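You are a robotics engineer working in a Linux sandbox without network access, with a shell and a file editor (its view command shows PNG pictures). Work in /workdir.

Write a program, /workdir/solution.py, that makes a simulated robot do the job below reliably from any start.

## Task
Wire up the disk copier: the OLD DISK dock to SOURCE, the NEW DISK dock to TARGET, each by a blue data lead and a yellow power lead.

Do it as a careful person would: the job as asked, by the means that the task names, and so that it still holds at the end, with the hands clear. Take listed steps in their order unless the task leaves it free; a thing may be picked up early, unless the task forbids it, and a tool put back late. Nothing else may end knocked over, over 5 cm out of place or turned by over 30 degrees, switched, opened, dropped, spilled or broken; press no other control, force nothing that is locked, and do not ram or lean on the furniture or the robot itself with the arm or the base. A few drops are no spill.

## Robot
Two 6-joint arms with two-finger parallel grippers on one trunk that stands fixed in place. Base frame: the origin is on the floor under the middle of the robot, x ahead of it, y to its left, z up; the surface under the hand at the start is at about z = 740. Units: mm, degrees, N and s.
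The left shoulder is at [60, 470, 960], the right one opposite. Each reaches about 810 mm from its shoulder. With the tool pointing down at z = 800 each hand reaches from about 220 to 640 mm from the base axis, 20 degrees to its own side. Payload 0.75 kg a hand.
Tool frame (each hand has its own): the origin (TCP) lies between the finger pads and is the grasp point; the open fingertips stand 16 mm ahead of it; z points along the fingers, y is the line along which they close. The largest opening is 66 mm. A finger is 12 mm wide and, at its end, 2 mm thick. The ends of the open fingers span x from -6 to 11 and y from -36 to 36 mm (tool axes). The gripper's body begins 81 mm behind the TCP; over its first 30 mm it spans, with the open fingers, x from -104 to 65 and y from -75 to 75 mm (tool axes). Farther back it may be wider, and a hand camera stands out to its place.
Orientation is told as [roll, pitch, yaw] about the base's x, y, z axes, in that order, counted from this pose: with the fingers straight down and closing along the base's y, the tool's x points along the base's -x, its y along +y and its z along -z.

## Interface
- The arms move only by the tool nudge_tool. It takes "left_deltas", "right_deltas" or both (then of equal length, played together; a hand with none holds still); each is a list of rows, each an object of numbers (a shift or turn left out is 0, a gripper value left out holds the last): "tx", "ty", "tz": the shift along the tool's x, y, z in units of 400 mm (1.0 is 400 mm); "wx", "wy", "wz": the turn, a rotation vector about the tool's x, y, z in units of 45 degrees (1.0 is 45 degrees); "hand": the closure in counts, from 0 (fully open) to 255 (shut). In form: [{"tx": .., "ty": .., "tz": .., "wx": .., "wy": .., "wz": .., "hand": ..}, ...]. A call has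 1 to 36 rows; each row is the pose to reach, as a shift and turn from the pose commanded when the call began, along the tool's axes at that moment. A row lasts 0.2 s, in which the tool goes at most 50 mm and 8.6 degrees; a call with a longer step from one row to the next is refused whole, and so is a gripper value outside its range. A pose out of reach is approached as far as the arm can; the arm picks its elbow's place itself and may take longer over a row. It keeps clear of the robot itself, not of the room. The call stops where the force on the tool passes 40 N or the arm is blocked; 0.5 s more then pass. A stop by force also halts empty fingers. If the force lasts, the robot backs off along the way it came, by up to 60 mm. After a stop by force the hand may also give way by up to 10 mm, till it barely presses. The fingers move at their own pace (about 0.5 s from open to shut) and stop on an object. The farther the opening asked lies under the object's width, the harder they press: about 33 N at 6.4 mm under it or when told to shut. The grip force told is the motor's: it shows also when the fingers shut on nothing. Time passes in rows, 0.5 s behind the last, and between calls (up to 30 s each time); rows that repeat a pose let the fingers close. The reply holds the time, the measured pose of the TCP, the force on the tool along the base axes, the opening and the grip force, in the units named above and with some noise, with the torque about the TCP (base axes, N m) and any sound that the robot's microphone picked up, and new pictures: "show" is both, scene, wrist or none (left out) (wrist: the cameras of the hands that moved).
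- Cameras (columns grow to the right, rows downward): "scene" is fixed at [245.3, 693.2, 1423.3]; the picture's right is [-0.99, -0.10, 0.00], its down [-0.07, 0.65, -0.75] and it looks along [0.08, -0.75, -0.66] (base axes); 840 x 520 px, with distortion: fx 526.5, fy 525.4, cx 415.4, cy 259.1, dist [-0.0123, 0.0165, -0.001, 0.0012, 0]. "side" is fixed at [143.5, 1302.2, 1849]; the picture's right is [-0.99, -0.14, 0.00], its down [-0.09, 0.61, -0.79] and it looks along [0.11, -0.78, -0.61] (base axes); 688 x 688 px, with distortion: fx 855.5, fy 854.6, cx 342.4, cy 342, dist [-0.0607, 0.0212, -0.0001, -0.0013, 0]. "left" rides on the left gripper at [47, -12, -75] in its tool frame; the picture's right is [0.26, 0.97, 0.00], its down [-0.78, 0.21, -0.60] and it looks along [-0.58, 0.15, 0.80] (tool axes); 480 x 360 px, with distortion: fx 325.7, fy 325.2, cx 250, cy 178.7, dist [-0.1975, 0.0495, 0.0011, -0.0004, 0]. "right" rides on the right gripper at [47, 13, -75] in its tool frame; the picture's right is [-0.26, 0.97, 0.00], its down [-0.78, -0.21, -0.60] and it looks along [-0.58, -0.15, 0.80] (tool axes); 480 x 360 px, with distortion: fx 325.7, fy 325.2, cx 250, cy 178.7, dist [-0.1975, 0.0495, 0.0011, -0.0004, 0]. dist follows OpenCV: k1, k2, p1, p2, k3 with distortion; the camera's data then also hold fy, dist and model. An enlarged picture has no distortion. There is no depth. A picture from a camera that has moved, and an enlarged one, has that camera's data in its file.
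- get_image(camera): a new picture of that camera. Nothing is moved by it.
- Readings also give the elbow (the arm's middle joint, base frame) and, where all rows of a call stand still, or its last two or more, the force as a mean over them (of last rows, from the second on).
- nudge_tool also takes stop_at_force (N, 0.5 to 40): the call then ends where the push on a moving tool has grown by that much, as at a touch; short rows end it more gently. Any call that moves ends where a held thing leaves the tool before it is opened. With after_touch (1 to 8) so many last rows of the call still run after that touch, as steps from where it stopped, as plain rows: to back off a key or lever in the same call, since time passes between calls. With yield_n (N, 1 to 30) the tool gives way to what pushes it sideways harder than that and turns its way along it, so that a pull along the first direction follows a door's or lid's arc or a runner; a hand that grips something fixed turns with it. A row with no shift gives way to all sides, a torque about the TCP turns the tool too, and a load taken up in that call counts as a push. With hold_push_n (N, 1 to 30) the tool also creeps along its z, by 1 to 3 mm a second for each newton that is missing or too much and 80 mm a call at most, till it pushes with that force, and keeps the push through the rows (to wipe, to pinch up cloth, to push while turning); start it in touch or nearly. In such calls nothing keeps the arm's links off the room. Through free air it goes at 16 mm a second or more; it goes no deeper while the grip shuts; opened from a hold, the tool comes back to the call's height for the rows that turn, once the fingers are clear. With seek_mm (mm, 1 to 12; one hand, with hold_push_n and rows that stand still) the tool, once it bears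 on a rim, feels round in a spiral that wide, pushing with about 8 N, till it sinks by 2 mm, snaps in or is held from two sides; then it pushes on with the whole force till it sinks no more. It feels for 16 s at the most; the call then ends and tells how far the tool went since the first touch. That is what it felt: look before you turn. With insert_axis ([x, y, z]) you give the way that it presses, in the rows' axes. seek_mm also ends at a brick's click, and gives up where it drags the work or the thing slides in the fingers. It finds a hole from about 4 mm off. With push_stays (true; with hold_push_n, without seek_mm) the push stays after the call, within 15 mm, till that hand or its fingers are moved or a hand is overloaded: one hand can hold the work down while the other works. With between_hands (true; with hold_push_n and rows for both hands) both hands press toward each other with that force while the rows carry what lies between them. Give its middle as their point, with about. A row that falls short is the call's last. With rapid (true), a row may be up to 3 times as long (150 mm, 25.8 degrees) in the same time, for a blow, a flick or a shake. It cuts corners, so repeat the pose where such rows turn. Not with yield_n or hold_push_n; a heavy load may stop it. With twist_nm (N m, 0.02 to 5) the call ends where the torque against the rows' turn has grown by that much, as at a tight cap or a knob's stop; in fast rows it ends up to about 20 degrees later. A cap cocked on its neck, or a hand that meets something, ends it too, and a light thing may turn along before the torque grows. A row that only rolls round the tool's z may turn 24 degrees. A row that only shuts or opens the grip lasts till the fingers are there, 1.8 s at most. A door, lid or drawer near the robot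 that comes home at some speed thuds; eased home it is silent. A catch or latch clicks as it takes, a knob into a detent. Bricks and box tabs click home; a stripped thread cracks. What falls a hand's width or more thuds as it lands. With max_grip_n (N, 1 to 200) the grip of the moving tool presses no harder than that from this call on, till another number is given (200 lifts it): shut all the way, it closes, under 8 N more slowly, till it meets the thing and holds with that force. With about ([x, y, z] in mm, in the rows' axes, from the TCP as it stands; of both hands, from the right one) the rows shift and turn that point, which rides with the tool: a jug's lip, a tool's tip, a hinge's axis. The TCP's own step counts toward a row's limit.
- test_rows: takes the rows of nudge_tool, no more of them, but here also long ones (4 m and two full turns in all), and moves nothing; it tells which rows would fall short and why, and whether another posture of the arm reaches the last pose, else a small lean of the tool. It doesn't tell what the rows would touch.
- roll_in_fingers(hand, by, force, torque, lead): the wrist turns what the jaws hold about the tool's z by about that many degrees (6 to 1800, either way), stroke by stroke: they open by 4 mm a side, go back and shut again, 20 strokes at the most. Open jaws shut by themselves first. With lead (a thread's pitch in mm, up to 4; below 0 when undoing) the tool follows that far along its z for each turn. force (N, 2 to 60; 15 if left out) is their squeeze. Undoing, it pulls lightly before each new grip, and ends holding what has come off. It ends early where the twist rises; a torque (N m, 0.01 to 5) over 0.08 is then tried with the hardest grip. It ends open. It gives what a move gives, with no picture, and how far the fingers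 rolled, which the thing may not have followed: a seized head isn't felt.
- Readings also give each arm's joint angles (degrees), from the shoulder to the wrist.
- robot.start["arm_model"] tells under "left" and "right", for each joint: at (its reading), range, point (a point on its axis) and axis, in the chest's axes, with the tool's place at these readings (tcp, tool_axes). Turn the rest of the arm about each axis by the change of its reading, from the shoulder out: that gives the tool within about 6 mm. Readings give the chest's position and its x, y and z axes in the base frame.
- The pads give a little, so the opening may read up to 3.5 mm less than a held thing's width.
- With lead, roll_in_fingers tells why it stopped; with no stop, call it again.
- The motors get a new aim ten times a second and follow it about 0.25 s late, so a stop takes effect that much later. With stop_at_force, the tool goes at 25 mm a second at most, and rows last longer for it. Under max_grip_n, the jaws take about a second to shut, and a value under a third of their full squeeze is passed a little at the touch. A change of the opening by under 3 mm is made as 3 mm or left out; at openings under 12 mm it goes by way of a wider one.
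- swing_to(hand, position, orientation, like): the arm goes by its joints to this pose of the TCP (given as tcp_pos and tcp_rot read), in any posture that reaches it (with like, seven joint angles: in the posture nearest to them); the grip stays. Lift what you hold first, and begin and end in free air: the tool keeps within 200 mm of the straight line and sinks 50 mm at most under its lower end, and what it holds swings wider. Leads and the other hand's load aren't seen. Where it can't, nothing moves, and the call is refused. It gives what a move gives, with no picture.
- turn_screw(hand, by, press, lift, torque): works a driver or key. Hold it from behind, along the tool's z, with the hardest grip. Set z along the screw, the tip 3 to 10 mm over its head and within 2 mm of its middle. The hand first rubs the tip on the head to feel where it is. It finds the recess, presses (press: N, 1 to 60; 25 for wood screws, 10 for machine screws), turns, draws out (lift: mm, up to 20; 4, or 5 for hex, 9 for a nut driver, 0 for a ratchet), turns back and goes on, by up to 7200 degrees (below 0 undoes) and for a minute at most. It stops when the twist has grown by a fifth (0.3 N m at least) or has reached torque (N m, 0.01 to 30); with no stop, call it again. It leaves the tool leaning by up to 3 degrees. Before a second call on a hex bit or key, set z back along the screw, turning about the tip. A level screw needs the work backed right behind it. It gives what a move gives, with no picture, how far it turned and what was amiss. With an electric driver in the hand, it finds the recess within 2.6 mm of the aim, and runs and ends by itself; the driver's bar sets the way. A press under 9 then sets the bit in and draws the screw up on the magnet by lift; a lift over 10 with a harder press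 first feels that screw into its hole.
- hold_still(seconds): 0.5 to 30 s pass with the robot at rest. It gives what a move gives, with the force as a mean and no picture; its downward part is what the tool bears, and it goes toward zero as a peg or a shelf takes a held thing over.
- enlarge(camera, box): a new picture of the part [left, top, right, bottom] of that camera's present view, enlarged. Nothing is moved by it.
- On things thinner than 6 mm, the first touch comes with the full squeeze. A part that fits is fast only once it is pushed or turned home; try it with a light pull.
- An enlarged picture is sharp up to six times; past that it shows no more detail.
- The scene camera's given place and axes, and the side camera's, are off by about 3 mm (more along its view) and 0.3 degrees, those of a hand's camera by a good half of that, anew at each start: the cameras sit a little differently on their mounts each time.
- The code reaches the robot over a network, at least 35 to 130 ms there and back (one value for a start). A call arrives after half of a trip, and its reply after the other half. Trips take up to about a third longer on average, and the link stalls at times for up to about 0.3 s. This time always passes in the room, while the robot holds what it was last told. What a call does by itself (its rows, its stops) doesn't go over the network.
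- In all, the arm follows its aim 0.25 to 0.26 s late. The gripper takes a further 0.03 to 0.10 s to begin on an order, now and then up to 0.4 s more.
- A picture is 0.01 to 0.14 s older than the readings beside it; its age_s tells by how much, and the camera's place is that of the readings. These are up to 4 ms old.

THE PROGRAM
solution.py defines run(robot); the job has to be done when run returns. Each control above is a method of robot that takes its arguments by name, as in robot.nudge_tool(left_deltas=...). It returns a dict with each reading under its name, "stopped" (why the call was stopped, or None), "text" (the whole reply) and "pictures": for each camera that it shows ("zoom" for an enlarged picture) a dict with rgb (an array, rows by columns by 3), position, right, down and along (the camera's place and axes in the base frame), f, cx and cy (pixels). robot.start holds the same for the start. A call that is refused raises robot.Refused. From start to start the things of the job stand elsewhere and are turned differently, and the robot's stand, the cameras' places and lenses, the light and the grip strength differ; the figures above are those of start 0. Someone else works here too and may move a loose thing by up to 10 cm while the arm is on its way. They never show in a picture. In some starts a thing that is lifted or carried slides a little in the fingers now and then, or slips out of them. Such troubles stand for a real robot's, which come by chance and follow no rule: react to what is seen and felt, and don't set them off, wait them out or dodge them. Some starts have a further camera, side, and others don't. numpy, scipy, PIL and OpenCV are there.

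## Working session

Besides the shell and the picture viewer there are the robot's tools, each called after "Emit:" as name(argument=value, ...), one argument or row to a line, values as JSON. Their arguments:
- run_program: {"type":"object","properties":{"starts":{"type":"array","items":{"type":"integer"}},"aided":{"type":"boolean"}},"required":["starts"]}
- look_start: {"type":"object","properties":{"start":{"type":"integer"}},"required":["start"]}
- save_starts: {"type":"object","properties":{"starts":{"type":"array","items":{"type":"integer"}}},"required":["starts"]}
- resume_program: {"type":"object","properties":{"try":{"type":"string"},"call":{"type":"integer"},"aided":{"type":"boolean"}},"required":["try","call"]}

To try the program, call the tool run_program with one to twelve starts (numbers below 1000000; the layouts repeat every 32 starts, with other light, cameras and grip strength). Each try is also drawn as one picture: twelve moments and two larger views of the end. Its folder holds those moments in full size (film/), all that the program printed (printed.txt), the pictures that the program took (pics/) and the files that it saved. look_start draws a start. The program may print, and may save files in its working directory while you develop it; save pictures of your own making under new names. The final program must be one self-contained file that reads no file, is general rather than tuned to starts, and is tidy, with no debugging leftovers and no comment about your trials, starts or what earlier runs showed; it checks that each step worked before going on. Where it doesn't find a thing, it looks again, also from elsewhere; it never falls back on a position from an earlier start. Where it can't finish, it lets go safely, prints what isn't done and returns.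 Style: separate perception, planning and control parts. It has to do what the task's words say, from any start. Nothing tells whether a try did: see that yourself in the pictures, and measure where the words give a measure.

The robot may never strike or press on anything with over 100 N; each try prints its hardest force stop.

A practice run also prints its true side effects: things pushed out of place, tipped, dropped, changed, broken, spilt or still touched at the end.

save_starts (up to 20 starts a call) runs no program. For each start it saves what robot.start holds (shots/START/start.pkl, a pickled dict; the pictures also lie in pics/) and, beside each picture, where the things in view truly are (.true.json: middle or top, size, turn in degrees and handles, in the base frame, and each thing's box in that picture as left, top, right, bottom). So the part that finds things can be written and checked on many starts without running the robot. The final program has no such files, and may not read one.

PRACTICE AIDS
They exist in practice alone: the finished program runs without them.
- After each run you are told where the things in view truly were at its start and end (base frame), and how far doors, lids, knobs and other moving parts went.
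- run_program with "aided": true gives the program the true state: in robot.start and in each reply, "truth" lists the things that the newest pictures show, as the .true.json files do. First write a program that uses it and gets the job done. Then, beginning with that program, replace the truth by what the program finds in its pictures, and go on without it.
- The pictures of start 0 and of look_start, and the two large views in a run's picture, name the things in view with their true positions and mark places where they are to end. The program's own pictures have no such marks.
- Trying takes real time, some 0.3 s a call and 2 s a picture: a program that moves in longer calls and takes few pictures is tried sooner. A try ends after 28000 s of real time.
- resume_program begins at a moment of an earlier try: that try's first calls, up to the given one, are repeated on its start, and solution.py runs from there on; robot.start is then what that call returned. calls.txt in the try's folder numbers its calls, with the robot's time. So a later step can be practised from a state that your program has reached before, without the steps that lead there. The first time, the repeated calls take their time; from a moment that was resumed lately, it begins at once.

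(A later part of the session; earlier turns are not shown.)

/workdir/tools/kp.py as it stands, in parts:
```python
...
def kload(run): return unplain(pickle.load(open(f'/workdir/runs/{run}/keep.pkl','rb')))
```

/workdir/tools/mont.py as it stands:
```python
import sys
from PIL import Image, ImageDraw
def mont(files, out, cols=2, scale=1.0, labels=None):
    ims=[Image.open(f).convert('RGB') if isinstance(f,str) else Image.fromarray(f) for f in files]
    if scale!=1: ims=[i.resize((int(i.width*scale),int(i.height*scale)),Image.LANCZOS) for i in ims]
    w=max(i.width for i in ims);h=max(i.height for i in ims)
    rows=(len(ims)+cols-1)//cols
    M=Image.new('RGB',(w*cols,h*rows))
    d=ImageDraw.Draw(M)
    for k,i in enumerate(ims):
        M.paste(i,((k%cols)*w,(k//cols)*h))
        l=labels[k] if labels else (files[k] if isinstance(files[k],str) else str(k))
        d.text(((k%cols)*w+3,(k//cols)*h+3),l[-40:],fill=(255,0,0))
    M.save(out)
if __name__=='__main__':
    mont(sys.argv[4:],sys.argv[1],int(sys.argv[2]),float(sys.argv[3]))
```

```bash
cd /workdir; cat src/a_geometry.py src/b_models.py src/c_vision.py
```

```text
"""Wires up the disk copier: OLD DISK to SOURCE and NEW DISK to TARGET, by data and power leads.

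Parts: geometry, models of the things, perception, planning, control, and the job itself.
Units are mm, N and radians unless a name or a call says degrees.
"""
import itertools
from dataclasses import dataclass

import cv2
import numpy as np
from scipy import ndimage
from scipy.spatial.transform import Rotation

# ======================================================================================
# Geometry
# ======================================================================================

DEG = np.pi / 180
EX, EY, EZ = np.eye(3)
TOOL_DOWN = np.diag([-1.0, 1.0, -1.0])


def turn(vector):
    """The rotation matrix of a rotation vector."""
    return cv2.Rodrigues(np.asarray(vector, float))[0]


def turn_vector(matrix):
    return Rotation.from_matrix(matrix).as_rotvec()


def squared_up(matrix):
    """The rotation nearest to a matrix of rounded axes."""
    u, _, v = np.linalg.svd(np.asarray(matrix, float))
    return u @ v


def cross_matrix(v):
    return np.array([[0, -v[2], v[1]], [v[2], 0, -v[0]], [-v[1], v[0], 0]])


def unit(v):
    return v / max(np.linalg.norm(v), 1e-9)


def wrapped(angle):
    return (angle + np.pi) % (2 * np.pi) - np.pi


class Pose:
    """A rigid frame: axes R (as columns) and origin p."""

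    def __init__(self, R=None, p=(0.0, 0.0, 0.0)):
        self.R = np.eye(3) if R is None else R
        self.p = np.array(p, float)

    @staticmethod
    def from_reading(position, degrees):
        return Pose(Rotation.from_euler("xyz", degrees, degrees=True).as_matrix() @ TOOL_DOWN, position)

    def reading(self):
        return self.p.tolist(), Rotation.from_matrix(self.R @ TOOL_DOWN).as_euler("xyz", degrees=True).tolist()

    def __matmul__(self, other):
        return Pose(self.R @ other.R, self.R @ other.p + self.p)

    def __call__(self, points):
        return np.asarray(points, float) @ self.R.T + self.p

    def inverse(self):
        return Pose(self.R.T, -self.R.T @ self.p)

    def moved(self, twist):
        """Shifted by twist[:3] and turned by twist[3:] about its own origin, along the outer axes."""
        return Pose(turn(twist[3:]) @ self.R, self.p + twist[:3])

    def shifted(self, shift):
        return Pose(self.R, self.p + shift)

    def twist_to(self, other):
        return np.r_[other.p - self.p, turn_vector(other.R @ self.R.T)]


def tool_pose(position, lean=0.0, yaw=0.0):
    """A tool whose fingers lean forward from straight down, heading along yaw."""
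    return Pose(turn(EZ * yaw) @ turn(-EY * lean) @ TOOL_DOWN, position)


def carried_twist(origin, point):
    """Maps a twist about origin to the same motion told as a twist about point."""
    matrix = np.eye(6)
    matrix[:3, 3:] = -cross_matrix(point - origin)
    return matrix


class Kinematics:
    """One arm's chain of six joints, in the base frame."""

    def __init__(self, start, side):
        model = start["arm_model"][side]
        chest = Pose(squared_up(np.transpose(start["chest axes"])), start["chest position"])
        self.used = [i for i, axis in enumerate(model["axis"]) if np.linalg.norm(axis) > 0.5]
        self.zero = np.radians(model["at"])[self.used]
        self.limits = np.radians(model["range"])[self.used]
        self.points = chest(model["point"])[self.used]
        self.axes = np.array([unit(chest.R @ model["axis"][i]) for i in self.used])
        self.tool = chest @ Pose(squared_up(np.transpose(model["tool_axes"])), model["tcp"])

    def forward(self, joints):
        """The tool's pose and the Jacobian."""
        frame, points, axes = Pose(), [], []
        for point, axis, angle in zip(self.points, self.axes, joints - self.zero):
            points.append(frame(point))
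            axes.append(frame.R @ axis)
            R = turn(axis * angle)
            frame = frame @ Pose(R, point - R @ point)
        tool = frame @ self.tool
        return tool, np.r_[np.cross(axes, tool.p - points).T, np.transpose(axes)]

    def inverse(self, pose, joints):
        """The joint angles for a pose, in the posture of the given ones."""
        weights = np.array([1, 1, 1, 200, 200, 200])
        for _ in range(40):
            tool, jacobian = self.forward(joints)
            A = jacobian * weights[:, None]
            step = np.linalg.solve(A.T @ A + np.eye(6), A.T @ (tool.twist_to(pose) * weights))
            joints = joints + step * min(1.0, 0.3 / (np.abs(step).max() + 1e-12))
            if np.abs(step).max() < 1e-6:
                break
        return joints

    def fit(self, pose, degrees):
        """The joint angles that best agree with both the rounded pose and the rounded angles."""
        joints = np.radians(degrees)[self.used]
        tool, jacobian = self.forward(joints)
        weights = np.array([1, 1, 1, 1 / DEG, 1 / DEG, 1 / DEG])
        A = jacobian * weights[:, None]
        return joints + np.linalg.solve(A.T @ A + np.eye(6) / DEG ** 2, A.T @ (tool.twist_to(pose) * weights))


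# ======================================================================================
# Models of the things
# ======================================================================================

TABLE_Z = 740.0
SOCKET_HEIGHT = 50.0


def arc(x, y, rx, ry, first, last, count=14):
    t = np.radians(np.linspace(first, last, count))
    c, s = (np.sign(v) * np.abs(v) ** 0.9 for v in (np.cos(t), np.sin(t)))
    return list(zip(x + rx * c, y + ry * s))


# The strokes of each capital letter in a unit square.
GLYPHS = {
    "A": [[(0, -.05), (.5, 1.03), (1, -.05)], [(.17, .3), (.83, .3)]],
    "C": [arc(.52, .5, .52, .51, 32, 328, 24)],
    "D": [[(0, 0), (0, 1)] + arc(.4, .5, .6, .5, 90, -90) + [(0, 0)]],
    "E": [[(1, 0), (0, 0), (0, 1), (.97, 1)], [(0, .52), (.9, .52)]],
    "G": [arc(.52, .5, .52, .51, 34, 315, 24) + [(1, .16), (1, .44), (.6, .44)]],
    "I": [[(.5, 0), (.5, 1)]],
    "K": [[(0, 0), (0, 1)], [(0, .35), (.9, 1)], [(.3, .56), (1, 0)]],
    "L": [[(0, 1), (0, 0), (1, 0)]],
    "N": [[(0, 0), (0, 1), (1, 0), (1, 1)]],
    "O": [arc(.5, .5, .5, .51, 0, 360, 30)],
    "P": [[(0, 0), (0, 1)] + arc(.55, .71, .45, .29, 90, -90) + [(0, .42)]],
    "R": [[(0, 0), (0, 1)] + arc(.55, .72, .4, .28, 90, -90) + [(0, .44)], [(.52, .44), (1, -.03)]],
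    "S": [arc(.5, .76, .46, .25, 20, 255) + arc(.5, .25, .5, .26, 75, -165)],
    "T": [[(0, 1), (1, 1)], [(.5, 1), (.5, 0)]],
    "U": [[(0, 1)] + arc(.5, .35, .5, .36, 180, 360) + [(1, 1)]],
    "W": [[(0, 1.03), (.25, 0), (.5, 1), (.75, 0), (1, 1.03)]],
}

# Each printed word: its foot and head over the table, its stroke, and each letter's left and right.
WORDS = {
    "DATA": (26.4, 35.0, 1.4, [-16.2, -9.1, -7.1, 1.0, 1.6, 8.1, 8.9, 17.0]),
    "POWER": (27.5, 33.7, 1.1, [-17.6, -13.3, -11.4, -5.6, -4.2, 4.2, 5.9, 9.9, 12.4, 17.3]),
    "SOURCE": (73.4, 82.4, 1.8, [-85.5, -78.4, -75.1, -66.5, -62.8, -55.7, -51.4, -43.9, -40.7, -32.5, -29.2, -22.6]),
    "TARGET": (73.1, 82.6, 1.9, [21.5, 29.2, 30.6, 39.7, 43.4, 51.4, 54.8, 64.0, 68.1, 75.1, 78.1, 85.6]),
    "OLD DISK": (66.5, 77.9, 2.7,
                 [-46.0, -34.8, -29.8, -22.2, -17.5, -8.0, 2.5, 12.0, 16.6, 17.3, 21.9, 31.2, 36.0, 45.6]),
    "NEW DISK": (66.7, 77.7, 2.5,
                 [-46.0, -37.2, -31.9, -23.8, -20.5, -4.6, 4.7, 13.8, 18.4, 19.0, 23.5, 32.4, 36.9, 46.2]),
}


class Face:
    """The printed front of a box, drawn in grey: u runs to the right from its middle, v up from the table."""

    SCALE = 8
    TOP, BOTTOM = 92, 12
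    # A socket's mouth stands a little proud of the print, so from above it looks lower than it is.
    HOLE_V = SOCKET_HEIGHT - 0.2

    def __init__(self, half_width, light, words, sockets):
        self.half_width = half_width
        self.sockets = sockets
        ground, self.ink = (200, 40) if light else (40, 200)
        self.canvas = np.full(((self.TOP - self.BOTTOM) * self.SCALE, 2 * half_width * self.SCALE), ground, np.uint8)
        for word in words:
            self._word(word, 0)
        for (_, kind), u in sockets.items():
            self._word(kind.upper(), u)
            if not light:
                self._plate(u, SOCKET_HEIGHT, 12.05, 8.55, 170)
            if kind == "data":
                self._plate(u, self.HOLE_V, 6.7, 2.9, 30)
            else:
                angles = np.linspace(0, 2 * np.pi, 24, endpoint=False)
                self._fill(np.c_[u + 3.27 * np.cos(angles), self.HOLE_V + 3.27 * np.sin(angles)], 30)
        if light:
            frame = np.array([(4.5, 20.3), (103.3, 20.3), (105.3, 22.3), (105.3, 84.8), (103.3, 86.8),
                              (4.5, 86.8), (2.5, 84.8), (2.5, 22.3), (4.5, 20.3)])
            self._stroke(frame, 0.7)
            self._stroke(frame * [-1, 1], 0.7)
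        self.picture = self.canvas.astype(np.float32)

    def _fill(self, corners, shade):
        points = (np.array(corners) * [1, -1] + [self.half_width, self.TOP]) * self.SCALE * 16 - 8
        cv2.fillConvexPoly(self.canvas, np.round(points).astype(np.int32), shade, cv2.LINE_AA, 4)

    def _plate(self, u, v, half_u, half_v, shade):
        half = np.array([half_u, half_v]) - 0.5 / self.SCALE
        self._fill([u, v] + half * [(-1, -1), (1, -1), (1, 1), (-1, 1)], shade)

    def _stroke(self, points, width):
        half = width / 2 - 0.5 / self.SCALE
            if np.hypot(*(b - a)) > 1e-6:
                way = unit(b - a)
                side = np.array([-way[1], way[0]]) * half
                end = way * half * (1 if np.abs(way).max() > 0.999 else 0.3)
                self._fill([a - end + side, b + end + side, b + end - side, a - end - side], self.ink)

    def _word(self, word, u):
        foot, head, width, edges = WORDS[word]
        for letter, left, right in zip(word.replace(" ", ""), edges[::2], edges[1::2]):
            for line in GLYPHS[letter]:
                self._stroke(np.array(line) * [right - left, head - foot] + [left + u, foot], width)


FACES = {
    "copier": Face(110, True, ["SOURCE", "TARGET"], {("SOURCE", "power"): -80, ("SOURCE", "data"): -28,
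                                                     ("TARGET", "data"): 28, ("TARGET", "power"): 80}),
    "old dock": Face(60, False, ["OLD DISK"], {("OLD DISK", "data"): -25, ("OLD DISK", "power"): 25}),
    "new dock": Face(60, False, ["NEW DISK"], {("NEW DISK", "power"): -25, ("NEW DISK", "data"): 25}),
}
# The axes u, v and outward of a face that looks at the robot.
FACE_AXES = np.array([[0.0, 0, -1], [-1, 0, 0], [0, 1, 0]])


@dataclass
class PlugShape:
    """A plug about its body's middle: x points to the metal nose, and z is up as it lies flat."""
    length: float
    width: float
    height: float
    rounding: float
    boot_length: float
    boot_radii: tuple
    nose_length: float
    cord_radius: float

    @property
    def tip(self):
        return EX * (self.length / 2 + self.nose_length)

    @property
    def tail(self):
        return -EX * (self.length / 2 + self.boot_length)

    def body(self):
        a, b = np.meshgrid(np.linspace(0, np.pi / 2, 4), np.linspace(0, np.pi / 2, 4))
        corner = np.c_[(np.cos(a) * np.cos(b)).ravel(), (np.sin(a) * np.cos(b)).ravel(), np.sin(b).ravel()]
        corner = (corner - 1) * self.rounding + np.array([self.length, self.width, self.height]) / 2
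        return np.vstack([corner * signs for signs in itertools.product((-1, 1), repeat=3)])

    def boot(self):
        return np.vstack([ring(-self.length / 2, self.boot_radii[0]), ring(self.tail[0], self.boot_radii[1])])

    def cord_stub(self):
        return np.vstack([ring(self.tail[0], self.cord_radius), ring(self.tail[0] - 40, self.cord_radius + 3)])


def ring(x, radius):
    angles = np.linspace(0, 2 * np.pi, 20, endpoint=False)
    return np.c_[np.full(20, x), radius * np.cos(angles), radius * np.sin(angles)]


PLUGS = {
    "data": PlugShape(30.0, 16.0, 10.0, 1.5, 10.0, (3.8, 2.6), 9.0, 2.2),
    "power": PlugShape(30.0, 11.0, 11.0, 1.5, 10.0, (3.8, 2.6), 10.0, 2.0),
}


# ======================================================================================
# Perception: pictures and the printed faces
# ======================================================================================

class View:
    """One picture of a hand's camera, with its lens and the arm's readings at that moment."""

    _rays = {}

    def __init__(self, picture, side, joints, read_tool, mount):
        self.rgb = picture["rgb"]
        self.grey = self.rgb.astype(np.float32).mean(axis=2)
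        self.height, self.width = self.grey.shape
        self.K = np.array([[picture["f"], 0, picture["cx"]], [0, picture.get("fy", picture["f"]), picture["cy"]],
                           [0, 0, 1.0]])
        self.dist = np.array(picture.get("dist", np.zeros(5)), float)
        self.side, self.joints, self.read_tool, self.mount = side, joints, read_tool, mount

    def pixels(self, points):
        """The pixels of points given in the camera's axes."""
        k1, k2, p1, p2, _ = self.dist
        depth = np.maximum(points[..., 2], 1e-3)
        x, y = points[..., 0] / depth, points[..., 1] / depth
        r = np.minimum(x * x + y * y, 2.0)
        gain = 1 + k1 * r + k2 * r * r
        u = x * gain + 2 * p1 * x * y + p2 * (r + 2 * x * x)
        v = y * gain + p1 * (r + 2 * y * y) + 2 * p2 * x * y
        return np.stack([self.K[0, 0] * u + self.K[0, 2], self.K[1, 1] * v + self.K[1, 2]], axis=-1)

    def rays(self):
        """Each pixel's line of sight in the camera's axes, at depth 1."""
        key = (self.K.tobytes(), self.dist.tobytes(), self.grey.shape)
        if key not in View._rays:
            if len(View._rays) > 8:
                View._rays.clear()
            grid = np.stack(np.meshgrid(np.arange(self.width), np.arange(self.height)), -1).astype(np.float32)
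            flat = cv2.undistortPointsIter(grid.reshape(-1, 1, 2), self.K, self.dist, None, None, (1, 12, 0))
            View._rays[key] = np.dstack([flat.reshape(grid.shape), np.ones(self.grey.shape, np.float32)])
        return View._rays[key]

    def sample(self, image, pixels, outside=np.nan):
        pixels = np.clip(pixels, -50, 5000).astype(np.float32)
        return cv2.remap(image, pixels[..., 0], pixels[..., 1], cv2.INTER_LINEAR, borderValue=(outside,) * 4)


def band_passed(image, fine, coarse):
    """The image's detail between two scales, with its contrast evened out."""
    known = np.isfinite(image)
    image = np.where(known, image, image[known].mean() if known.any() else 0).astype(np.float32)
    band = cv2.GaussianBlur(image, (0, 0), fine) - cv2.GaussianBlur(image, (0, 0), coarse)
    return band / np.sqrt(cv2.GaussianBlur(band * band, (0, 0), 6) + 25)


def search_face(view, camera, face):
    """Likely poses of an upright face in the camera's axes, best first, with no foreknowledge of its place."""
    small = cv2.resize(face.picture, None, fx=1 / face.SCALE, fy=1 / face.SCALE, interpolation=cv2.INTER_AREA)
    template = band_passed(small, 1.2, 4)
    left, top = -330, 140
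    u, v = np.meshgrid(np.arange(left, -left) + 0.5, np.arange(top, -40, -1) - 0.5)
    grid = np.dstack([u, v, np.zeros_like(u)])
    found = []
    for ahead, roll in itertools.product(np.arange(400, 640, 12), (-5, 0, 5)):
        plane = camera.inverse() @ Pose(FACE_AXES @ turn(EZ * roll * DEG), [ahead, camera.p[1], TABLE_Z])
        flat = band_passed(view.sample(view.grey, view.pixels(plane(grid))), 1, 4)
        _, score, _, (i, j) = cv2.minMaxLoc(cv2.matchTemplate(flat, template, cv2.TM_CCORR))
        found.append((score, Pose(plane.R, plane([left + i + face.half_width, top - j - face.TOP, 0]))))
    return [pose for _, pose in sorted(found, key=lambda item: -item[0])[:3]]


def drawn_face(view, face, pose):
    """The face as this camera would see it (NaN elsewhere), each pixel's u and v, and the pixels per mm."""
    plane = view.rays() @ np.linalg.inv(np.c_[pose.R[:, :2], pose.p]).T.astype(np.float32)
    uv = plane[..., :2] / np.maximum(plane[..., 2:], 1e-7)
    seen = (np.abs(uv[..., 0]) < face.half_width) & (uv[..., 1] > face.BOTTOM) & (uv[..., 1] < face.TOP)
    if seen.sum() < 400:
        return None
    middle = pose([*uv[seen].mean(axis=0), 0])
    scale = view.K[0, 0] / np.linalg.norm(middle)
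    slant = np.sqrt(max(0.05, 1 - (pose.R[:, 1] @ unit(middle)) ** 2))
    blur = 0.75 * face.SCALE / scale
    soft = cv2.GaussianBlur(face.picture, (0, 0), blur, sigmaY=blur / slant)
    image = view.sample(soft, (uv * [1, -1] + [face.half_width, face.TOP]) * face.SCALE - 0.5)
    image[~seen] = np.nan
    return image, uv, scale


def match_tile(grey, tile, slopes, x, y, reach):
    """The shift of a drawn tile in the picture, and the square root of its weight; None if it isn't there."""
    half = len(tile) // 2
    x0, y0 = max(0, x - half - reach), max(0, y - half - reach)
    scores = cv2.matchTemplate(grey[y0:y + half + reach, x0:x + half + reach], tile, cv2.TM_CCOEFF_NORMED)
    dy, dx = np.indices(scores.shape) + np.array([y0 - y + half, x0 - x + half])[:, None, None]
    best = np.argmax(scores - 0.02 * np.hypot(dx, dy) / reach)
    if scores.flat[best] < 0.6:
        return None
    shift = np.array([dx.flat[best], dy.flat[best]], float)
    A = np.c_[slopes.reshape(-1, 2), tile.ravel(), np.ones(tile.size)].astype(float)
    normal = A.T @ A
    solver = np.linalg.inv(normal + np.diag([1, 1, 0, 0]) * 0.01 * (normal[0, 0] + normal[1, 1])) @ A.T
    for _ in range(3):
        patch = cv2.getRectSubPix(grey, tile.shape, (x - 0.5 + shift[0], y - 0.5 + shift[1])).ravel()
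        fit = solver @ patch
        if fit[2] < 0.04:
            return None
        shift -= np.clip(fit[:2] / fit[2], -1, 1)
    likeness = np.corrcoef(patch, tile.ravel())[0, 1]
    if not likeness > 0.75:
        return None
    strengths, ways = np.linalg.eigh(normal[:2, :2])
    strengths = strengths / strengths[1]
    strengths[strengths < 0.08] = 0
    return shift, (ways * np.sqrt(strengths)).T * min(1.0, np.sqrt(0.05 / (1.001 - likeness ** 2)))


@dataclass
class FaceMatches:
    """Points of a face, the pixels where they are seen, and the square roots of their weights."""
    points: np.ndarray
    pixels: np.ndarray
    weights: np.ndarray
    scale: float

    def errors(self, view, pose):
        return np.einsum("nij,nj->ni", self.weights, view.pixels(pose(self.points)) - self.pixels)


def match_face(view, face, pose, reach):
    """Finds small tiles of the face's print within reach pixels of where the pose puts them."""
    drawn = drawn_face(view, face, pose)
    if drawn is None:
        return None
    image, uv, scale = drawn
    half = int(np.clip(5 * scale, 7, 30))
    slopes = np.dstack(np.gradient(image)[::-1])
    rows, columns = np.nonzero(np.isfinite(image))
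    found = []
    for y in range(max(half, rows.min()), min(view.height - half, rows.max()), half):
        for x in range(max(half, columns.min()), min(view.width - half, columns.max()), half):
            box = np.s_[y - half:y + half, x - half:x + half]
            if not np.isfinite(slopes[box]).all() or image[box].std() < 10:
                continue
            match = match_tile(view.grey, image[box], slopes[box], x, y, reach)
            if match is not None:
                row, column = ndimage.center_of_mass((slopes[box] ** 2).sum(axis=2))
                row, column = round(row) + y - half, round(column) + x - half
                found.append(([*uv[row, column], 0], match[0] + [column, row], match[1]))
    return FaceMatches(*map(np.array, zip(*found)), scale) if len(found) >= 6 else None


def robust_step(errors, pose, tolerance):
    """The normal equations for a twist of the pose, with far-off rows of errors(pose) weighted down."""
    error = errors(pose)
    steps = np.array([1e-2] * 3 + [1e-4] * 3)
    slope = np.stack([(errors(pose.moved(twist)) - error) / step for twist, step in zip(np.diag(steps), steps)], -1)
    weight = 1 / (1 + (error ** 2).sum(axis=1) / tolerance ** 2) ** 2
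    weighted = (slope * weight[:, None, None]).reshape(-1, 6)
    return weighted.T @ slope.reshape(-1, 6), -weighted.T @ error.ravel()


def fit_pose(errors, pose, prior, prior_information, noise, tolerances):
    """The pose that makes errors(pose) small and stays near a prior pose, and what the errors alone say of it."""
    for tolerance in tolerances:
        information, pull = robust_step(errors, pose, tolerance)
        information, pull = information / noise ** 2, pull / noise ** 2
        step = np.linalg.solve(information + prior_information, pull + prior_information @ pose.twist_to(prior))
        pose, pull = pose.moved(step), pull - information @ step
    return pose, information, pull


@dataclass
class FaceFix:
    """A face's measured pose in the camera's axes, as normal equations about that pose."""
    pose: Pose
    information: np.ndarray
    pull: np.ndarray
    tiles: int


def track_face(view, face, prior, covariance, reaches):
    """Fits the face's print to the picture, beginning at a prior pose; None if too little of it is found."""
    pose, prior_information = prior, np.linalg.inv(covariance)
    for reach in reaches:
        matches = match_face(view, face, pose, reach)
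        if matches is None:
            return None
        tolerance = max(0.8, 0.35 * matches.scale)
        pose, information, pull = fit_pose(lambda p: matches.errors(view, p), pose, prior, prior_information,
                                           0.6 * tolerance, np.geomspace(max(reach, tolerance), tolerance, 6))
    good = np.linalg.norm(matches.errors(view, pose), axis=1) < 0.7 * tolerance
    if good.sum() < 10 or good.mean() < 0.6:
        return None
    return FaceFix(pose, information, pull, int(good.sum()))
```

```bash
cd /workdir; cat src/d_world.py src/e_plugs.py src/g_control.py
```

```text
# ======================================================================================
# Perception: where the hands and the boxes truly are
# ======================================================================================

class World:
    """A Kalman filter over the errors of both arms' readings and the boxes' places, fed by the printed faces.

    An arm's error is the sum of fixed offsets (of its joints, its tool and its stand) and of a local
    part that is forgotten as the arm moves on.
    """

    ARM_SPREAD = np.r_[[1.5 * DEG] * 6, [2.5] * 3, [1.0 * DEG] * 3, 1, 1, 2, [0.2 * DEG] * 3,
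                       [0.3] * 3, [0.12 * DEG] * 3]
    BOX_SPREAD = np.array([80, 80, 3 * DEG])
    LOCAL_RANGE = 0.6
    MIDDLE = np.array([450.0, 0.0, 790.0])

    def __init__(self, kinematics):
        self.kinematics = kinematics
        size = len(self.ARM_SPREAD)
        self.part = {side: np.arange(size) + i * size for i, side in enumerate(kinematics)}
        self.part.update({name: np.arange(3) + 2 * size + 3 * i for i, name in enumerate(FACES)})
        self.state = np.zeros(2 * size + 3 * len(FACES))
        self.covariance = np.diag(np.r_[self.ARM_SPREAD, self.ARM_SPREAD, np.tile(self.BOX_SPREAD, len(FACES))] ** 2)
        self.last_joints = {side: model.zero for side, model in kinematics.items()}
        self.found = set()

    def _kept(self, side, joints):
        """How much of the local error found at the last picture still holds at these joint angles."""
        change = (joints - self.last_joints[side]) * [1.5, 1.5, 1.5, 0.4, 1, 0.4]
        return np.exp(-0.5 * np.sum(change ** 2) / self.LOCAL_RANGE ** 2)

    def _basis(self, side, joints):
        tool, jacobian = self.kinematics[side].forward(joints)
        return np.hstack([jacobian, np.kron(np.eye(2), tool.R), carried_twist(self.MIDDLE, tool.p),
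                          np.eye(6) * self._kept(side, joints)])

    def error(self, side, joints):
        """The twist from the tool's read pose to its true one."""
        return self._basis(side, joints) @ self.state[self.part[side]]

    def tool(self, view):
        return view.read_tool.moved(self.error(view.side, view.joints))

    def camera(self, view):
        return self.tool(view) @ view.mount

    def face(self, name):
        x, y, yaw = self.state[self.part[name]]
        return Pose(turn(EZ * yaw) @ FACE_AXES, [x, y, TABLE_Z])

    def socket(self, label, kind):
        """The mouth of a socket, with x pointing into it and z up."""
        name = next(name for name, face in FACES.items() if (label, kind) in face.sockets)
        return self.face(name) @ Pose(FACE_AXES.T, [FACES[name].sockets[label, kind], SOCKET_HEIGHT, 0])

    def _advance(self, view):
        kept, local = self._kept(view.side, view.joints), self.part[view.side][-6:]
        self.state[local] *= kept
        self.covariance[local, :] *= kept
        self.covariance[:, local] *= kept
        self.covariance[local, local] += (1.01 - kept ** 2) * self.ARM_SPREAD[-6:] ** 2
        self.last_joints[view.side] = view.joints

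    def _predict(self, view, name):
        """A face's pose in the camera's axes, and how a change of the state would twist it."""
        camera, face = self.camera(view), self.face(name)
        slope = np.zeros((6, len(self.state)))
        slope[:, self.part[view.side]] = -carried_twist(self.tool(view).p, face.p) @ self._basis(view.side, view.joints)
        slope[[0, 1, 5], self.part[name]] = 1
        return camera.inverse() @ face, np.kron(np.eye(2), camera.R.T) @ slope

    def _absorb(self, view, name, fix):
        prior = self.state.copy()
        for _ in range(3):
            pose, slope = self._predict(view, name)
            across = self.covariance @ slope.T
            gain = across @ np.linalg.inv(fix.information @ slope @ across + np.eye(6))
            miss = pose.twist_to(fix.pose) + slope @ (self.state - prior)
            self.state = prior + gain @ (fix.information @ miss + fix.pull)
        covariance = self.covariance - gain @ fix.information @ across.T
        self.covariance = (covariance + covariance.T) / 2

    def _search(self, view, name):
        loose = np.diag(np.r_[[30.0] * 3, [6 * DEG] * 3] ** 2)
        fixes = [track_face(view, FACES[name], guess, loose, (7, 4, 2))
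                 for guess in search_face(view, self.camera(view), FACES[name])]
        return max(filter(None, fixes), key=lambda fix: fix.tiles, default=None)

    def discover(self, view, names):
        """Looks for the best matching of these faces (the two docks differ by their labels); returns its name."""
        self._advance(view)
        fixes = [(name, self._search(view, name)) for name in names]
        fixes = [(name, fix) for name, fix in fixes if fix is not None and fix.tiles >= 30]
        if not fixes:
            return None
        name, fix = max(fixes, key=lambda item: item[1].tiles)
        face = self.camera(view) @ fix.pose
        if abs(face.p[2] - TABLE_Z) > 45 or face.R[2, 1] < np.cos(14 * DEG):
            return None
        if name not in self.found:
            self.state[self.part[name][:2]] = face.p[:2]
            self.found.add(name)
        self._absorb(view, name, fix)
        return name

    def observe(self, view):
        """Corrects the estimate by every known face in the picture; returns the tiles found on each."""
        self._advance(view)
        tiles = {}
        for name in sorted(self.found, key=lambda name: np.linalg.norm(self.face(name).p - self.tool(view).p)):
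            pose, slope = self._predict(view, name)
            covariance = 2 * slope @ self.covariance @ slope.T + np.diag([1e-2] * 3 + [1e-7] * 3)
            if pose.p @ pose.R[:, 2] > -0.3 * np.linalg.norm(pose.p):
                continue
            spread = np.sqrt(np.trace(covariance[:3, :3])) * view.K[0, 0] / np.linalg.norm(pose.p)
            reach = int(np.clip(1.5 * spread + 2, 3, 14))
            fix = track_face(view, FACES[name], pose, covariance, (reach, 3, 2) if reach > 5 else (reach, 2))
            if fix is not None:
                self._absorb(view, name, fix)
                tiles[name] = fix.tiles
        return tiles


# ======================================================================================
# Perception: plugs
# ======================================================================================

def colour_margin(rgb, kind):
    """Above 0 where a pixel has the colour of this kind of lead."""
    r, g, b = np.moveaxis(rgb.astype(np.float32), -1, 0)
    if kind == "data":
        return (b - r) / (b + r + 20) - 0.2
    return np.minimum((g - b) / (g + b + 25) - 0.38, (r - b) / (r + b + 25) - 0.4)


def plug_outline(view, shape, pose, spacing):
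    """Points of the plug on its silhouette, with their pixels and outward normals."""
    parts = [shape.body(), shape.boot(), shape.cord_stub()]
    pixels = [view.pixels(pose(part)) for part in parts]
    hulls = [cv2.convexHull(p.astype(np.float32), returnPoints=False).ravel() for p in pixels]
    found = []
    for k in (0, 1):
        others = [pixels[i][hulls[i]].astype(np.float32) for i in range(3) if i != k]
        corners, solid = pixels[k][hulls[k]], parts[k][hulls[k]]
        sides = np.roll(corners, -1, axis=0) - corners
        lengths = np.linalg.norm(sides, axis=1)
        ends = np.cumsum(lengths)
        for distance in np.arange(0, ends[-1], spacing):
            i = np.searchsorted(ends, distance, side="right")
            point = solid[i] + (solid[(i + 1) % len(solid)] - solid[i]) * (1 - (ends[i] - distance) / lengths[i])
            pixel = view.pixels(pose(point))
            if all(cv2.pointPolygonTest(other, tuple(pixel), True) < -spacing / 3 for other in others):
                normal = np.array([sides[i, 1], -sides[i, 0]]) / lengths[i]
                found.append((point, pixel, normal * np.sign(normal @ (pixel - corners.mean(axis=0)))))
    return [np.array(column) for column in zip(*found)]


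@dataclass
class EdgeMatches:
    """Silhouette points of a plug, the pixels of the edges found for them, and the edges' normals."""
    points: np.ndarray
    pixels: np.ndarray
    normals: np.ndarray
    sought: int

    def errors(self, view, pose):
        return ((view.pixels(pose(self.points)) - self.pixels) * self.normals).sum(axis=1, keepdims=True)


def match_edges(view, kind, shape, pose, reach, hidden=None):
    """Finds where the plug's colour ends, within reach mm of the silhouette that the pose gives."""
    scale = view.K[0, 0] / np.linalg.norm(pose.p)
    points, pixels, normals = plug_outline(view, shape, pose, max(2.0, 0.8 * scale))
    usable = (pixels > 5).all(axis=1) & (pixels < [view.width - 6, view.height - 6]).all(axis=1)
    if hidden is not None:
        usable &= ~hidden(pose(points))
    if usable.sum() < 12:
        return None
    points, pixels, normals = points[usable], pixels[usable], normals[usable]
    blur = int(np.clip(0.8 * scale, 4, 7))
    steps = np.arange(-int(2 * reach * scale) - blur - 2, int(2 * reach * scale) + blur + 3) / 2
    colours = view.sample(view.rgb.astype(np.float32), pixels[:, None] + steps[None, :, None] * normals[:, None], 0.0)
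    inside = colour_margin(colours, kind) > 0
    found = []
    for i in range(len(points)):
        edges = [k for k in np.nonzero(inside[i, :-1] & ~inside[i, 1:])[0]
                 if blur <= k < len(steps) - blur - 1 and inside[i, k - 2:k].all() and not inside[i, k + 1:k + 4].any()]
        if edges:
            k = min(edges, key=lambda k: abs(steps[k]))
            profile = colours[i, k - blur:k + blur + 2]
            profile = profile - profile.mean(axis=1, keepdims=True)
            contrast = profile[0] - profile[-1]
            share = np.clip((profile - profile[-1]) @ contrast / (contrast @ contrast + 1e-6), 0, 1)
            found.append((points[i], pixels[i] + normals[i] * (steps[k - blur] + share.sum() / 2 - 0.25), normals[i]))
    return EdgeMatches(*map(np.array, zip(*found)), len(points)) if len(found) >= 12 else None


# ======================================================================================
# Control: one arm
# ======================================================================================

class Arm:
    """Moves one hand to true poses, allowing for the errors of its readings and the friction of its joints."""

    FULL_OPENING = 66.0

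    def __init__(self, robot, world, side):
        self.robot, self.world, self.side = robot, world, side
        self.model = world.kinematics[side]
        self._read(robot.start)
        self.command = self.read_tool
        picture = robot.start["pictures"][side]
        self.mount = self.read_tool.inverse() @ self._camera_pose(picture)
        # How far each joint's command leads it as it turns down (row 0) or up (row 1).
        self.lead = np.radians([[-0.28, -1.25, -0.5, -0.25, -0.45, -0.4], [0.28, 0.5, 0.8, 0.2, 0.25, 0.4]])

    @staticmethod
    def _camera_pose(picture):
        return Pose(squared_up(np.transpose([picture[k] for k in ("right", "down", "along")])), picture["position"])

    def _read(self, reply):
        self.reply = reply
        self.read_tool = Pose.from_reading(reply[self.side + "_tcp_pos"], reply[self.side + "_tcp_rot"])
        self.joints = self.model.fit(self.read_tool, reply[self.side + "_joint angles"])
        self.opening = reply[self.side + "_grip_width"]
        self.force = np.array(reply[self.side + "_ft_force"])

    @property
    def tool(self):
        """Where the tool truly is."""
        return self.read_tool.moved(self.world.error(self.side, self.joints))

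    def view(self, picture):
        read_tool = self._camera_pose(picture) @ self.mount.inverse()
        return View(picture, self.side, self.joints, read_tool, self.mount)

    def look(self):
        return self.view(self.robot.get_image(camera=self.side)["pictures"][self.side])

    def zoom(self, box):
        return self.view(self.robot.enlarge(camera=self.side, box=[int(v) for v in box])["pictures"]["zoom"])

    def joints_for(self, pose):
        """The joint readings at which the tool truly has this pose."""
        joints = self.model.inverse(pose, self.joints)
        for _ in range(2):
            joints = self.model.inverse(pose.moved(-self.world.error(self.side, joints)), joints)
        return joints

    def _play(self, commands, pace, opening=None, **options):
        """Plays the commanded poses, cut into rows of at most pace mm."""
        poses, last = [], self.command
        for command in commands:
            twist = last.twist_to(command)
            count = max(1, int(np.ceil(max(np.linalg.norm(twist[:3]) / pace, np.linalg.norm(twist[3:]) / (7 * DEG)))))
            poses += [last.moved(twist * (i + 1) / count) for i in range(count)]
            last = command
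        for first in range(0, len(poses), 36):
            rows = []
            for pose in poses[first:first + 36]:
                local = self.command.inverse() @ pose
                row = dict(zip(("tx", "ty", "tz", "wx", "wy", "wz"),
                               np.r_[local.p / 400, turn_vector(local.R) / (45 * DEG)].tolist()))
                if opening is not None:
                    row["hand"] = round(255 * (1 - opening / self.FULL_OPENING))
                rows.append(row)
            self._read(self.robot.nudge_tool(**{self.side + "_deltas": rows}, **options))
            self.command = pose

    def move(self, pose, via=(), pace=40.0, opening=None):
        """Goes to a true pose along straight lines, each joint's command leading it by its friction."""
        commands, before = [], self.joints
        lead = self.model.inverse(self.command, self.joints) - self.joints
        for waypoint in [*via, pose]:
            joints = self.joints_for(waypoint)
            change = joints - before
            lead = np.where(np.abs(change) < 0.012 * DEG, lead, np.where(change > 0, self.lead[1], self.lead[0]))
            commands.append(self.model.forward(joints + lead)[0])
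            start, before = before, joints
        self._play(commands, pace, opening)
        self._learn_leads(change, self.joints - start)

    def _learn_leads(self, wanted, made):
        lead = self.model.inverse(self.command, self.joints) - self.joints
        for joint, (want, got) in enumerate(zip(wanted, made)):
            if abs(want) > 0.012 * DEG:
                way = int(want > 0)
                if got * np.sign(want) > 0.02 * DEG:
                    self.lead[way, joint] += 0.7 * (lead[joint] - self.lead[way, joint])
                else:
                    self.lead[way, joint] += np.clip(want, -0.15 * DEG, 0.15 * DEG)

    def grip(self, opening, **options):
        self._play([self.command] * 2, 40.0, opening, **options)
```

```bash
cd /workdir; cat dev/dbg.py dev/common.py dev/e4.py dev/an8.py tools/kp.py
```

```text
import pickle
np.set_printoptions(precision=2,suppress=True,linewidth=200)
class Rec:
    def __init__(s,r): s.r=r;s.start=r.start;s.Refused=r.Refused;s.log=[('start',{},r.start)]
    def __getattr__(s,n):
        def f(**k):
            o=getattr(s.r,n)(**k);s.log.append((n,k,o));return o
        return f
KEEP=[]
def keep(tag,**k): KEEP.append(dict(tag=tag,**k))
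def plain(x):
    if isinstance(x,Pose): return ('Pose',x.R,x.p)
    if isinstance(x,View): return ('View',{k:plain(v) for k,v in x.__dict__.items() if k in ('rgb','K','dist','side','joints','read_tool','mount')})
    if isinstance(x,dict): return {k:plain(v) for k,v in x.items()}
    if isinstance(x,list): return [plain(v) for v in x]
    return x
def dump(robot):
    pickle.dump(plain(KEEP),open('keep.pkl','wb'))
    pickle.dump([(n,k,{a:b for a,b in o.items() if a!='pictures'}) for n,k,o in robot.log],open('calls.pkl','wb'))
def tw(t): return np.r_[t[:3],t[3:]/DEG]
def setup(robot):
    world=World({s:Kinematics(robot.start,s) for s in ('left','right')})
    return world,Arm(robot,world,'left'),Arm(robot,world,'right')
def snap(A,tag,box=None):
    v=A.look() if box is None else A.zoom(box)
    t=A.world.observe(v);keep(tag,view=v,cam=A.world.camera(v),tool=A.world.tool(v),truth=A.robot.log[-1][2].get('truth'),opening=A.opening)
    print(len(A.robot.log)-1,tag,t,tw(A.world.error(A.side,A.joints)));return v
def settle(A,T,n=6,tol=.3,verb=True):
    for k in range(n):
        A.move(T);e=A.tool.twist_to(T)
        if verb: print('   settle',tw(e))
        if np.linalg.norm(e[:3])<tol and np.linalg.norm(e[3:])<.4*DEG: break
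def run(robot):
    robot=Rec(robot)
    try: main(robot)
    finally: dump(robot)
def survey(world,L,R,both=True):
    for A,B,sg in ((L,R,1),(R,L,-1))[:2 if both else 1]:
        B.move(tool_pose([330,-330*sg,1000],10*DEG))
        A.move(tool_pose([360,230*sg,880],22*DEG));print(world.discover(A.look(),['old dock','new dock']))
        A.move(tool_pose([360,40*sg,880],22*DEG));print(world.discover(A.look(),['copier']))
        d=world.face('old dock' if sg==1 else 'new dock').p;c=world.face('copier').p
        for p,lean,yaw in ((c+[-90,55*sg,60],28,-15*sg),(c+[-100,10*sg,110],12,20*sg),(d+[-80,0,60],25,15*sg),(d+[-90,30*sg,90],15,-25*sg)):
            A.move(tool_pose(p,lean*DEG,yaw*DEG));snap(A,'survey')
def zoom_at(A,tag,X,r):
    v=View(A.robot.start['pictures'][A.side],A.side,A.joints,A.read_tool,A.mount);c=A.world.camera(v).inverse()(X);u=v.pixels(c);h=max(30,r*325/np.linalg.norm(c))
    w=h*4/3;u=np.clip(u,[w,h],[480-w,360-h])
    v=A.zoom([u[0]-w,u[1]-h,u[0]+w,u[1]+h]);keep(tag,view=v,cam=A.world.camera(v),tool=A.world.tool(v),truth=A.robot.log[-1][2].get('truth'),opening=A.opening);return v
def setup(robot):
    world=World({s:Kinematics(robot.start,s) for s in ('left','right')})
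    return world,Arm(robot,world,'left'),Arm(robot,world,'right')
def snap(A,tag,box=None):
    v=A.look() if box is None else A.zoom(box)
    t=A.world.observe(v);keep(tag,view=v,cam=A.world.camera(v),tool=A.world.tool(v),truth=A.robot.log[-1][2].get('truth'),opening=A.opening)
    print(len(A.robot.log)-1,tag,t,tw(A.world.error(A.side,A.joints)));return v
def settle(A,T,n=6,tol=.3,verb=True):
    for k in range(n):
        A.move(T);e=A.tool.twist_to(T)
        if verb: print('   settle',tw(e))
        if np.linalg.norm(e[:3])<tol and np.linalg.norm(e[3:])<.4*DEG: break
def run(robot):
    robot=Rec(robot)
    try: main(robot)
    finally: dump(robot)
def main(robot):
    world,L,R=setup(robot)
    R.move(tool_pose([330,-330,1000],10*DEG))
    L.move(tool_pose([360,230,880],22*DEG));print(world.discover(L.look(),['old dock','new dock']))
    L.move(tool_pose([360,40,880],22*DEG));print(world.discover(L.look(),['copier']))
    print(world.state[-9:])
    for tag,P,kind in (('power',[466,224,-64],'power'),('data',[433,28,-108],'data')):
        yaw=(P[2]+90)*DEG;d=np.array([np.cos(yaw),np.sin(yaw),0]);c=np.array([P[0],P[1],745.])
        lean=25*DEG
        G=tool_pose([0,0,0],lean,yaw);G.p=c-G.R@[0,0,12.5]
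        L.move(tool_pose(c+[-60,0,130],0,0),opening=66);snap(L,tag+'_over')
        L.move(G.shifted(EZ*50-d*20));snap(L,tag+'_pre');snap(L,tag+'_prez',[170,0,330,120])
        L.move(G.shifted(EZ*15),opening=36);snap(L,tag+'_pre2');snap(L,tag+'_pre2z',[160,10,340,145])
        settle(L,G,3,.7);snap(L,tag+'_at')
        L.grip(0);print('w',L.opening,L.reply['left_gripper_force'],tw(L.tool.twist_to(G)));snap(L,tag+'_shut',[170,50,330,170])
        L.move(G.shifted(EZ*45-d*20),pace=20);snap(L,tag+'_up');snap(L,tag+'_upz',[170,50,330,170])
        S=world.socket('OLD DISK' if kind=='power' else 'SOURCE',kind)
        T=tool_pose([0,0,0],lean,0);T.p=S.p-T.R@[0,0,12.5]-EX*25
        L.move(T.shifted(-EX*25));snap(L,tag+'_s25')
        settle(L,T.shifted(-EX*8));snap(L,tag+'_s8');snap(L,tag+'_s8z',[170,50,330,170])
        L.move(G,via=[T.shifted(-EX*30),G.shifted(EZ*25)],pace=20);L.grip(40);L.move(G.shifted(EZ*100))
    print(robot.test_rows(left_deltas=[dict(tx=.01)])['text'])
    L.move(tool_pose([330,150,1000],-15*DEG),opening=0);snap(L,'top')
import sys,pickle;sys.path[:0]=['tools','dev']
from kp import *
from scipy.optimize import least_squares
K=kload('008_start0');ims=[]
def mk(x,base): return PlugShape(x[0],x[1],x[2],x[3],x[4],(x[5],x[6]),base.nose_length,base.cord_radius)
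for kind,P,sel in (('power',[414,332,-64],[0,1,2,3,4,5]),('data',[405,-36,-92],[0,3,4])):
    S=[k for k in K if k['tag']==kind];S=[S[i] for i in sel];b=PLUGS[kind]
    W=Pose(turn(EZ*(P[2]+90)*DEG),[P[0],P[1],740+b.height/2]);x=np.r_[b.length,b.width,b.height,b.rounding,b.boot_length,b.boot_radii]
    poses=[k['cam'].inverse()@W for k in S]
    for i,k in enumerate(S):
        v=k['view'];pr=poses[i]
        for reach in (6,4,2,1):
            M=match_edges(v,kind,b,poses[i],reach);sc=v.K[0,0]/150
            poses[i],_,_=fit_pose(lambda p:M.errors(v,p),poses[i],pr,np.diag(1/np.r_[[3]*3,[1*DEG]*3]**2),1,np.geomspace(reach*sc,reach*sc/4,5))
        print(kind,(k['cam']@poses[i]).p)
    pri=[Pose((k['cam'].inverse()@W).R,p.p) for k,p in zip(S,poses)]
    for it in range(8):
        N=7+6*len(S);H=np.zeros((N,N));g=np.zeros(N);es=[]
        for i,k in enumerate(S):
            v=k['view'];M=match_edges(v,kind,mk(x,b),poses[i],.8);e=M.errors(v,poses[i])[:,0];es+=list(e)
            def sup(xx):
                sh=mk(xx,b);isb=M.points[:,0]>-x[0]/2-1e-6
                return np.where(isb,(v.pixels(poses[i](sh.body()))@M.normals.T).max(0),(v.pixels(poses[i](sh.boot()))@M.normals.T).max(0))
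            J=np.zeros((len(e),N));J[:,:7]=np.stack([(sup(x+d*.01)-sup(x))/.01 for d in np.eye(7)],1)
            J[:,7+6*i:13+6*i]=np.stack([(M.errors(v,poses[i].moved(t*1e-4))[:,0]-e)/1e-4 for t in np.eye(6)],1)
            w=1/(1+e**2/1)**2;H+=(J.T*w)@J;g-=(J.T*w)@e
            I=np.diag(1/np.r_[[.15]*3,[.4*DEG]*3]**2);sl=np.s_[7+6*i:13+6*i];H[sl,sl]+=I
            Wm=np.mean([(kk['cam']@p).p for kk,p in zip(S,poses)],0);g[sl]+=I@poses[i].twist_to(Pose(pri[i].R,k['cam'].inverse()(Wm)))
        d=np.linalg.solve(H+np.eye(N)*.1,g);x+=d[:7];poses=[p.moved(d[7+6*i:13+6*i]) for i,p in enumerate(poses)]
    print(kind,x,np.median(np.abs(es)),Wm)
    for i in ((1,5) if kind=='power' else (1,2)):
        v=S[i]['view'];im=v.rgb.copy();sh=mk(x,b)
        for p in plug_outline(v,sh,poses[i],4)[1]: cv2.circle(im,tuple(np.round(p).astype(int)),0,(255,0,0))
        hw,hh=(6,2.25) if kind=='data' else (2.75,2.75)
        pts=np.vstack([ring(sh.tip[0],2.75),ring(sh.length/2,2.75)]) if kind=='power' else np.array([[a,s*hw,t*hh] for a in (sh.tip[0],sh.length/2) for s in(-1,1) for t in (-1,1)])
        for p in v.pixels(poses[i](pts)): cv2.circle(im,tuple(np.round(p).astype(int)),1,(0,255,0))
        c=v.pixels(poses[i].p).astype(int);ims.append(np.pad(im,((150,150),(150,150),(0,0)))[c[1]+20:c[1]+300,c[0]:c[0]+300])
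mont(ims,'view/a.png',4,1.5)
import sys,pickle,glob,warnings;sys.path[:0]=['/workdir/tools'];warnings.simplefilter('ignore')
from mont import mont
exec(''.join(open(f).read() for f in sorted(glob.glob('/workdir/src/*.py'))))
np.set_printoptions(precision=2,suppress=True,linewidth=200)
def tw(t): return np.r_[t[:3],t[3:]/DEG]
def unplain(x):
    if isinstance(x,tuple) and len(x) and isinstance(x[0],str) and x[0]=='Pose': return Pose(x[1],x[2])
    if isinstance(x,tuple) and len(x) and isinstance(x[0],str) and x[0]=='View':
        d=unplain(x[1]);K=d['K']
        return View(dict(rgb=d['rgb'],f=K[0,0],fy=K[1,1],cx=K[0,2],cy=K[1,2],dist=d['dist']),d['side'],d['joints'],d['read_tool'],d['mount'])
    if isinstance(x,dict): return {k:unplain(v) for k,v in x.items()}
    if isinstance(x,list): return [unplain(v) for v in x]
    return x
def kload(run): return unplain(pickle.load(open(f'/workdir/runs/{run}/keep.pkl','rb')))
```

View /workdir/start0/pics/000_scene.png

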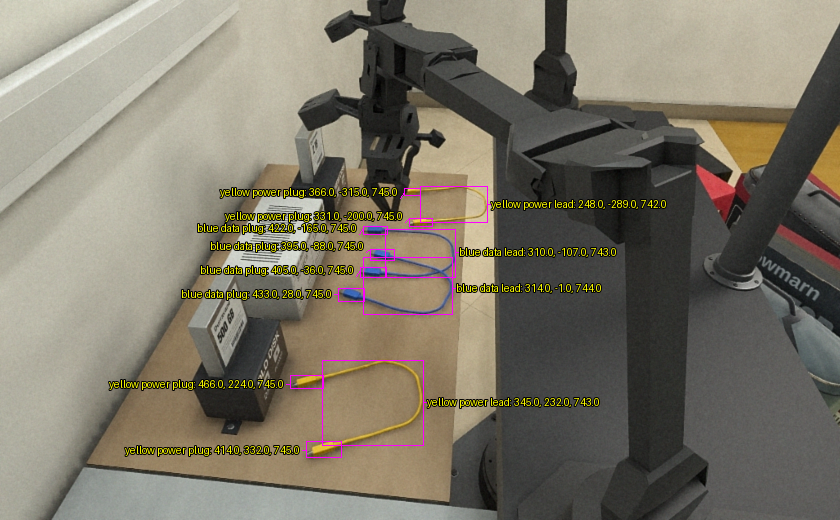

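```bash
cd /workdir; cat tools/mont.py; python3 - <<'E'
import sys;sys.path[:0]=['tools']
from kp import *
K=kload('006_start0')
print([k['tag'] for k in K])
mont([k['view'].rgb for k in K if k['tag'] in('power_pre2','power_s8','power_s8z','data_pre2','data_s8','data_s8z')],'view/a.png',3,1)
E
cat shots/0/pics/*scene.true.json | head -c 2500
```

```text
import sys
from PIL import Image, ImageDraw
def mont(files, out, cols=2, scale=1.0, labels=None):
    ims=[Image.open(f).convert('RGB') if isinstance(f,str) else Image.fromarray(f) for f in files]
    if scale!=1: ims=[i.resize((int(i.width*scale),int(i.height*scale)),Image.LANCZOS) for i in ims]
    w=max(i.width for i in ims);h=max(i.height for i in ims)
    rows=(len(ims)+cols-1)//cols
    M=Image.new('RGB',(w*cols,h*rows))
    d=ImageDraw.Draw(M)
    for k,i in enumerate(ims):
        M.paste(i,((k%cols)*w,(k//cols)*h))
        l=labels[k] if labels else (files[k] if isinstance(files[k],str) else str(k))
        d.text(((k%cols)*w+3,(k//cols)*h+3),l[-40:],fill=(255,0,0))
    M.save(out)
if __name__=='__main__':
    mont(sys.argv[4:],sys.argv[1],int(sys.argv[2]),float(sys.argv[3]))
['power_over', 'power_pre', 'power_prez', 'power_pre2', 'power_pre2z', 'power_at', 'power_shut', 'power_up', 'power_upz', 'power_s25', 'power_s8', 'power_s8z', 'data_over', 'data_pre', 'data_prez', 'data_pre2', 'data_pre2z', 'data_at', 'data_shut', 'data_up', 'data_upz', 'data_s25', 'data_s8', 'data_s8z', 'top']
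{"time_s": 0.0, "things": [{"name": "blue data lead", "centre": [314.0, -1.0, 744.0], "corners": [[412.0, 35.0, 745.0], [285.0, 53.0, 742.0], [258.0, -29.0, 746.0], [373.0, -82.0, 745.0]], "top_z": 746.0, "box": [363, 257, 452, 314]}, {"name": "blue data plug", "centre": [433.0, 28.0, 745.0], "size": [16.0, 10.0, 49.0], "yaw": -108.0, "tilt": 90, "foot_top_z": [740.0, 750.0], "box": [338, 288, 364, 301]}, {"name": "blue data plug", "centre": [395.0, -88.0, 745.0], "size": [16.0, 10.0, 49.0], "yaw": -103.0, "tilt": 90, "foot_top_z": [740.0, 750.0], "box": [370, 249, 394, 260]}, {"name": "blue data lead", "centre": [310.0, -107.0, 743.0], "corners": [[399.0, -167.0, 745.0], [382.0, -35.0, 745.0], [264.0, -64.0, 742.0], [276.0, -158.0, 742.0]], "top_z": 745.0, "box": [385, 229, 455, 277]}, {"name": "blue data plug", "centre": [405.0, -36.0, 745.0], "size": [16.0, 10.0, 49.0], "yaw": -92.0, "tilt": 90, "foot_top_z": [740.0, 750.0], "box": [360, 267, 386, 277]}, {"name": "blue data plug", "centre": [422.0, -165.0, 745.0], "size": [16.0, 10.0, 49.0], "yaw": -87.0, "tilt": 90, "foot_top_z": [740.0, 750.0], "box": [363, 226, 387, 234]}, {"name": "yellow power lead", "centre": [345.0, 232.0, 743.0], "corners": [[445.0, 214.0, 745.0], [393.0, 322.0, 745.0], [288.0, 256.0, 742.0], [324.0, 175.0, 742.0]], "top_z": 745.0, "box": [322, 360, 423, 445]}, {"name": "yellow power plug", "centre": [414.0, 332.0, 745.0], "size": [11.0, 11.0, 50.0], "yaw": -64.0, "tilt": 90, "foot_top_z": [740.0, 751.0], "box": [306, 441, 341, 457]}, {"name": "yellow power plug", "centre": [466.0, 224.0, 745.0], "size": [11.0, 11.0, 50.0], "yaw": -64.0, "tilt": 90, "foot_top_z": [740.0, 751.0], "box": [290, 375, 323, 388]}, {"name": "yellow power lead", "centre": [248.0, -289.0, 742.0], "corners": [[345.0, -321.0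, 745.0], [309.0, -207.0, 745.0], [196.0, -257.0, 739.0], [219.0, -342.0, 741.0]], "top_z": 745.0, "box": [420, 186, 487, 222]}, {"name": "yellow power plug", "centre": [331.0, -200.0, 745.0], "size": [11.0, 11.0, 50.0], "yaw": -73.0, "tilt": 90, "foot_top_z": [740.0, 751.0], "box": [409, 218, 432, 226]}, {"name": "yellow power plug", "centre": [366.0, -315.0, 745.0], "size": [11.0, 11.0, 50.0], "yaw": -73.0, "tilt": 90, "foot_top_z": [740.0, 751.0], "box": [404, 188, 420, 195]}]}
```

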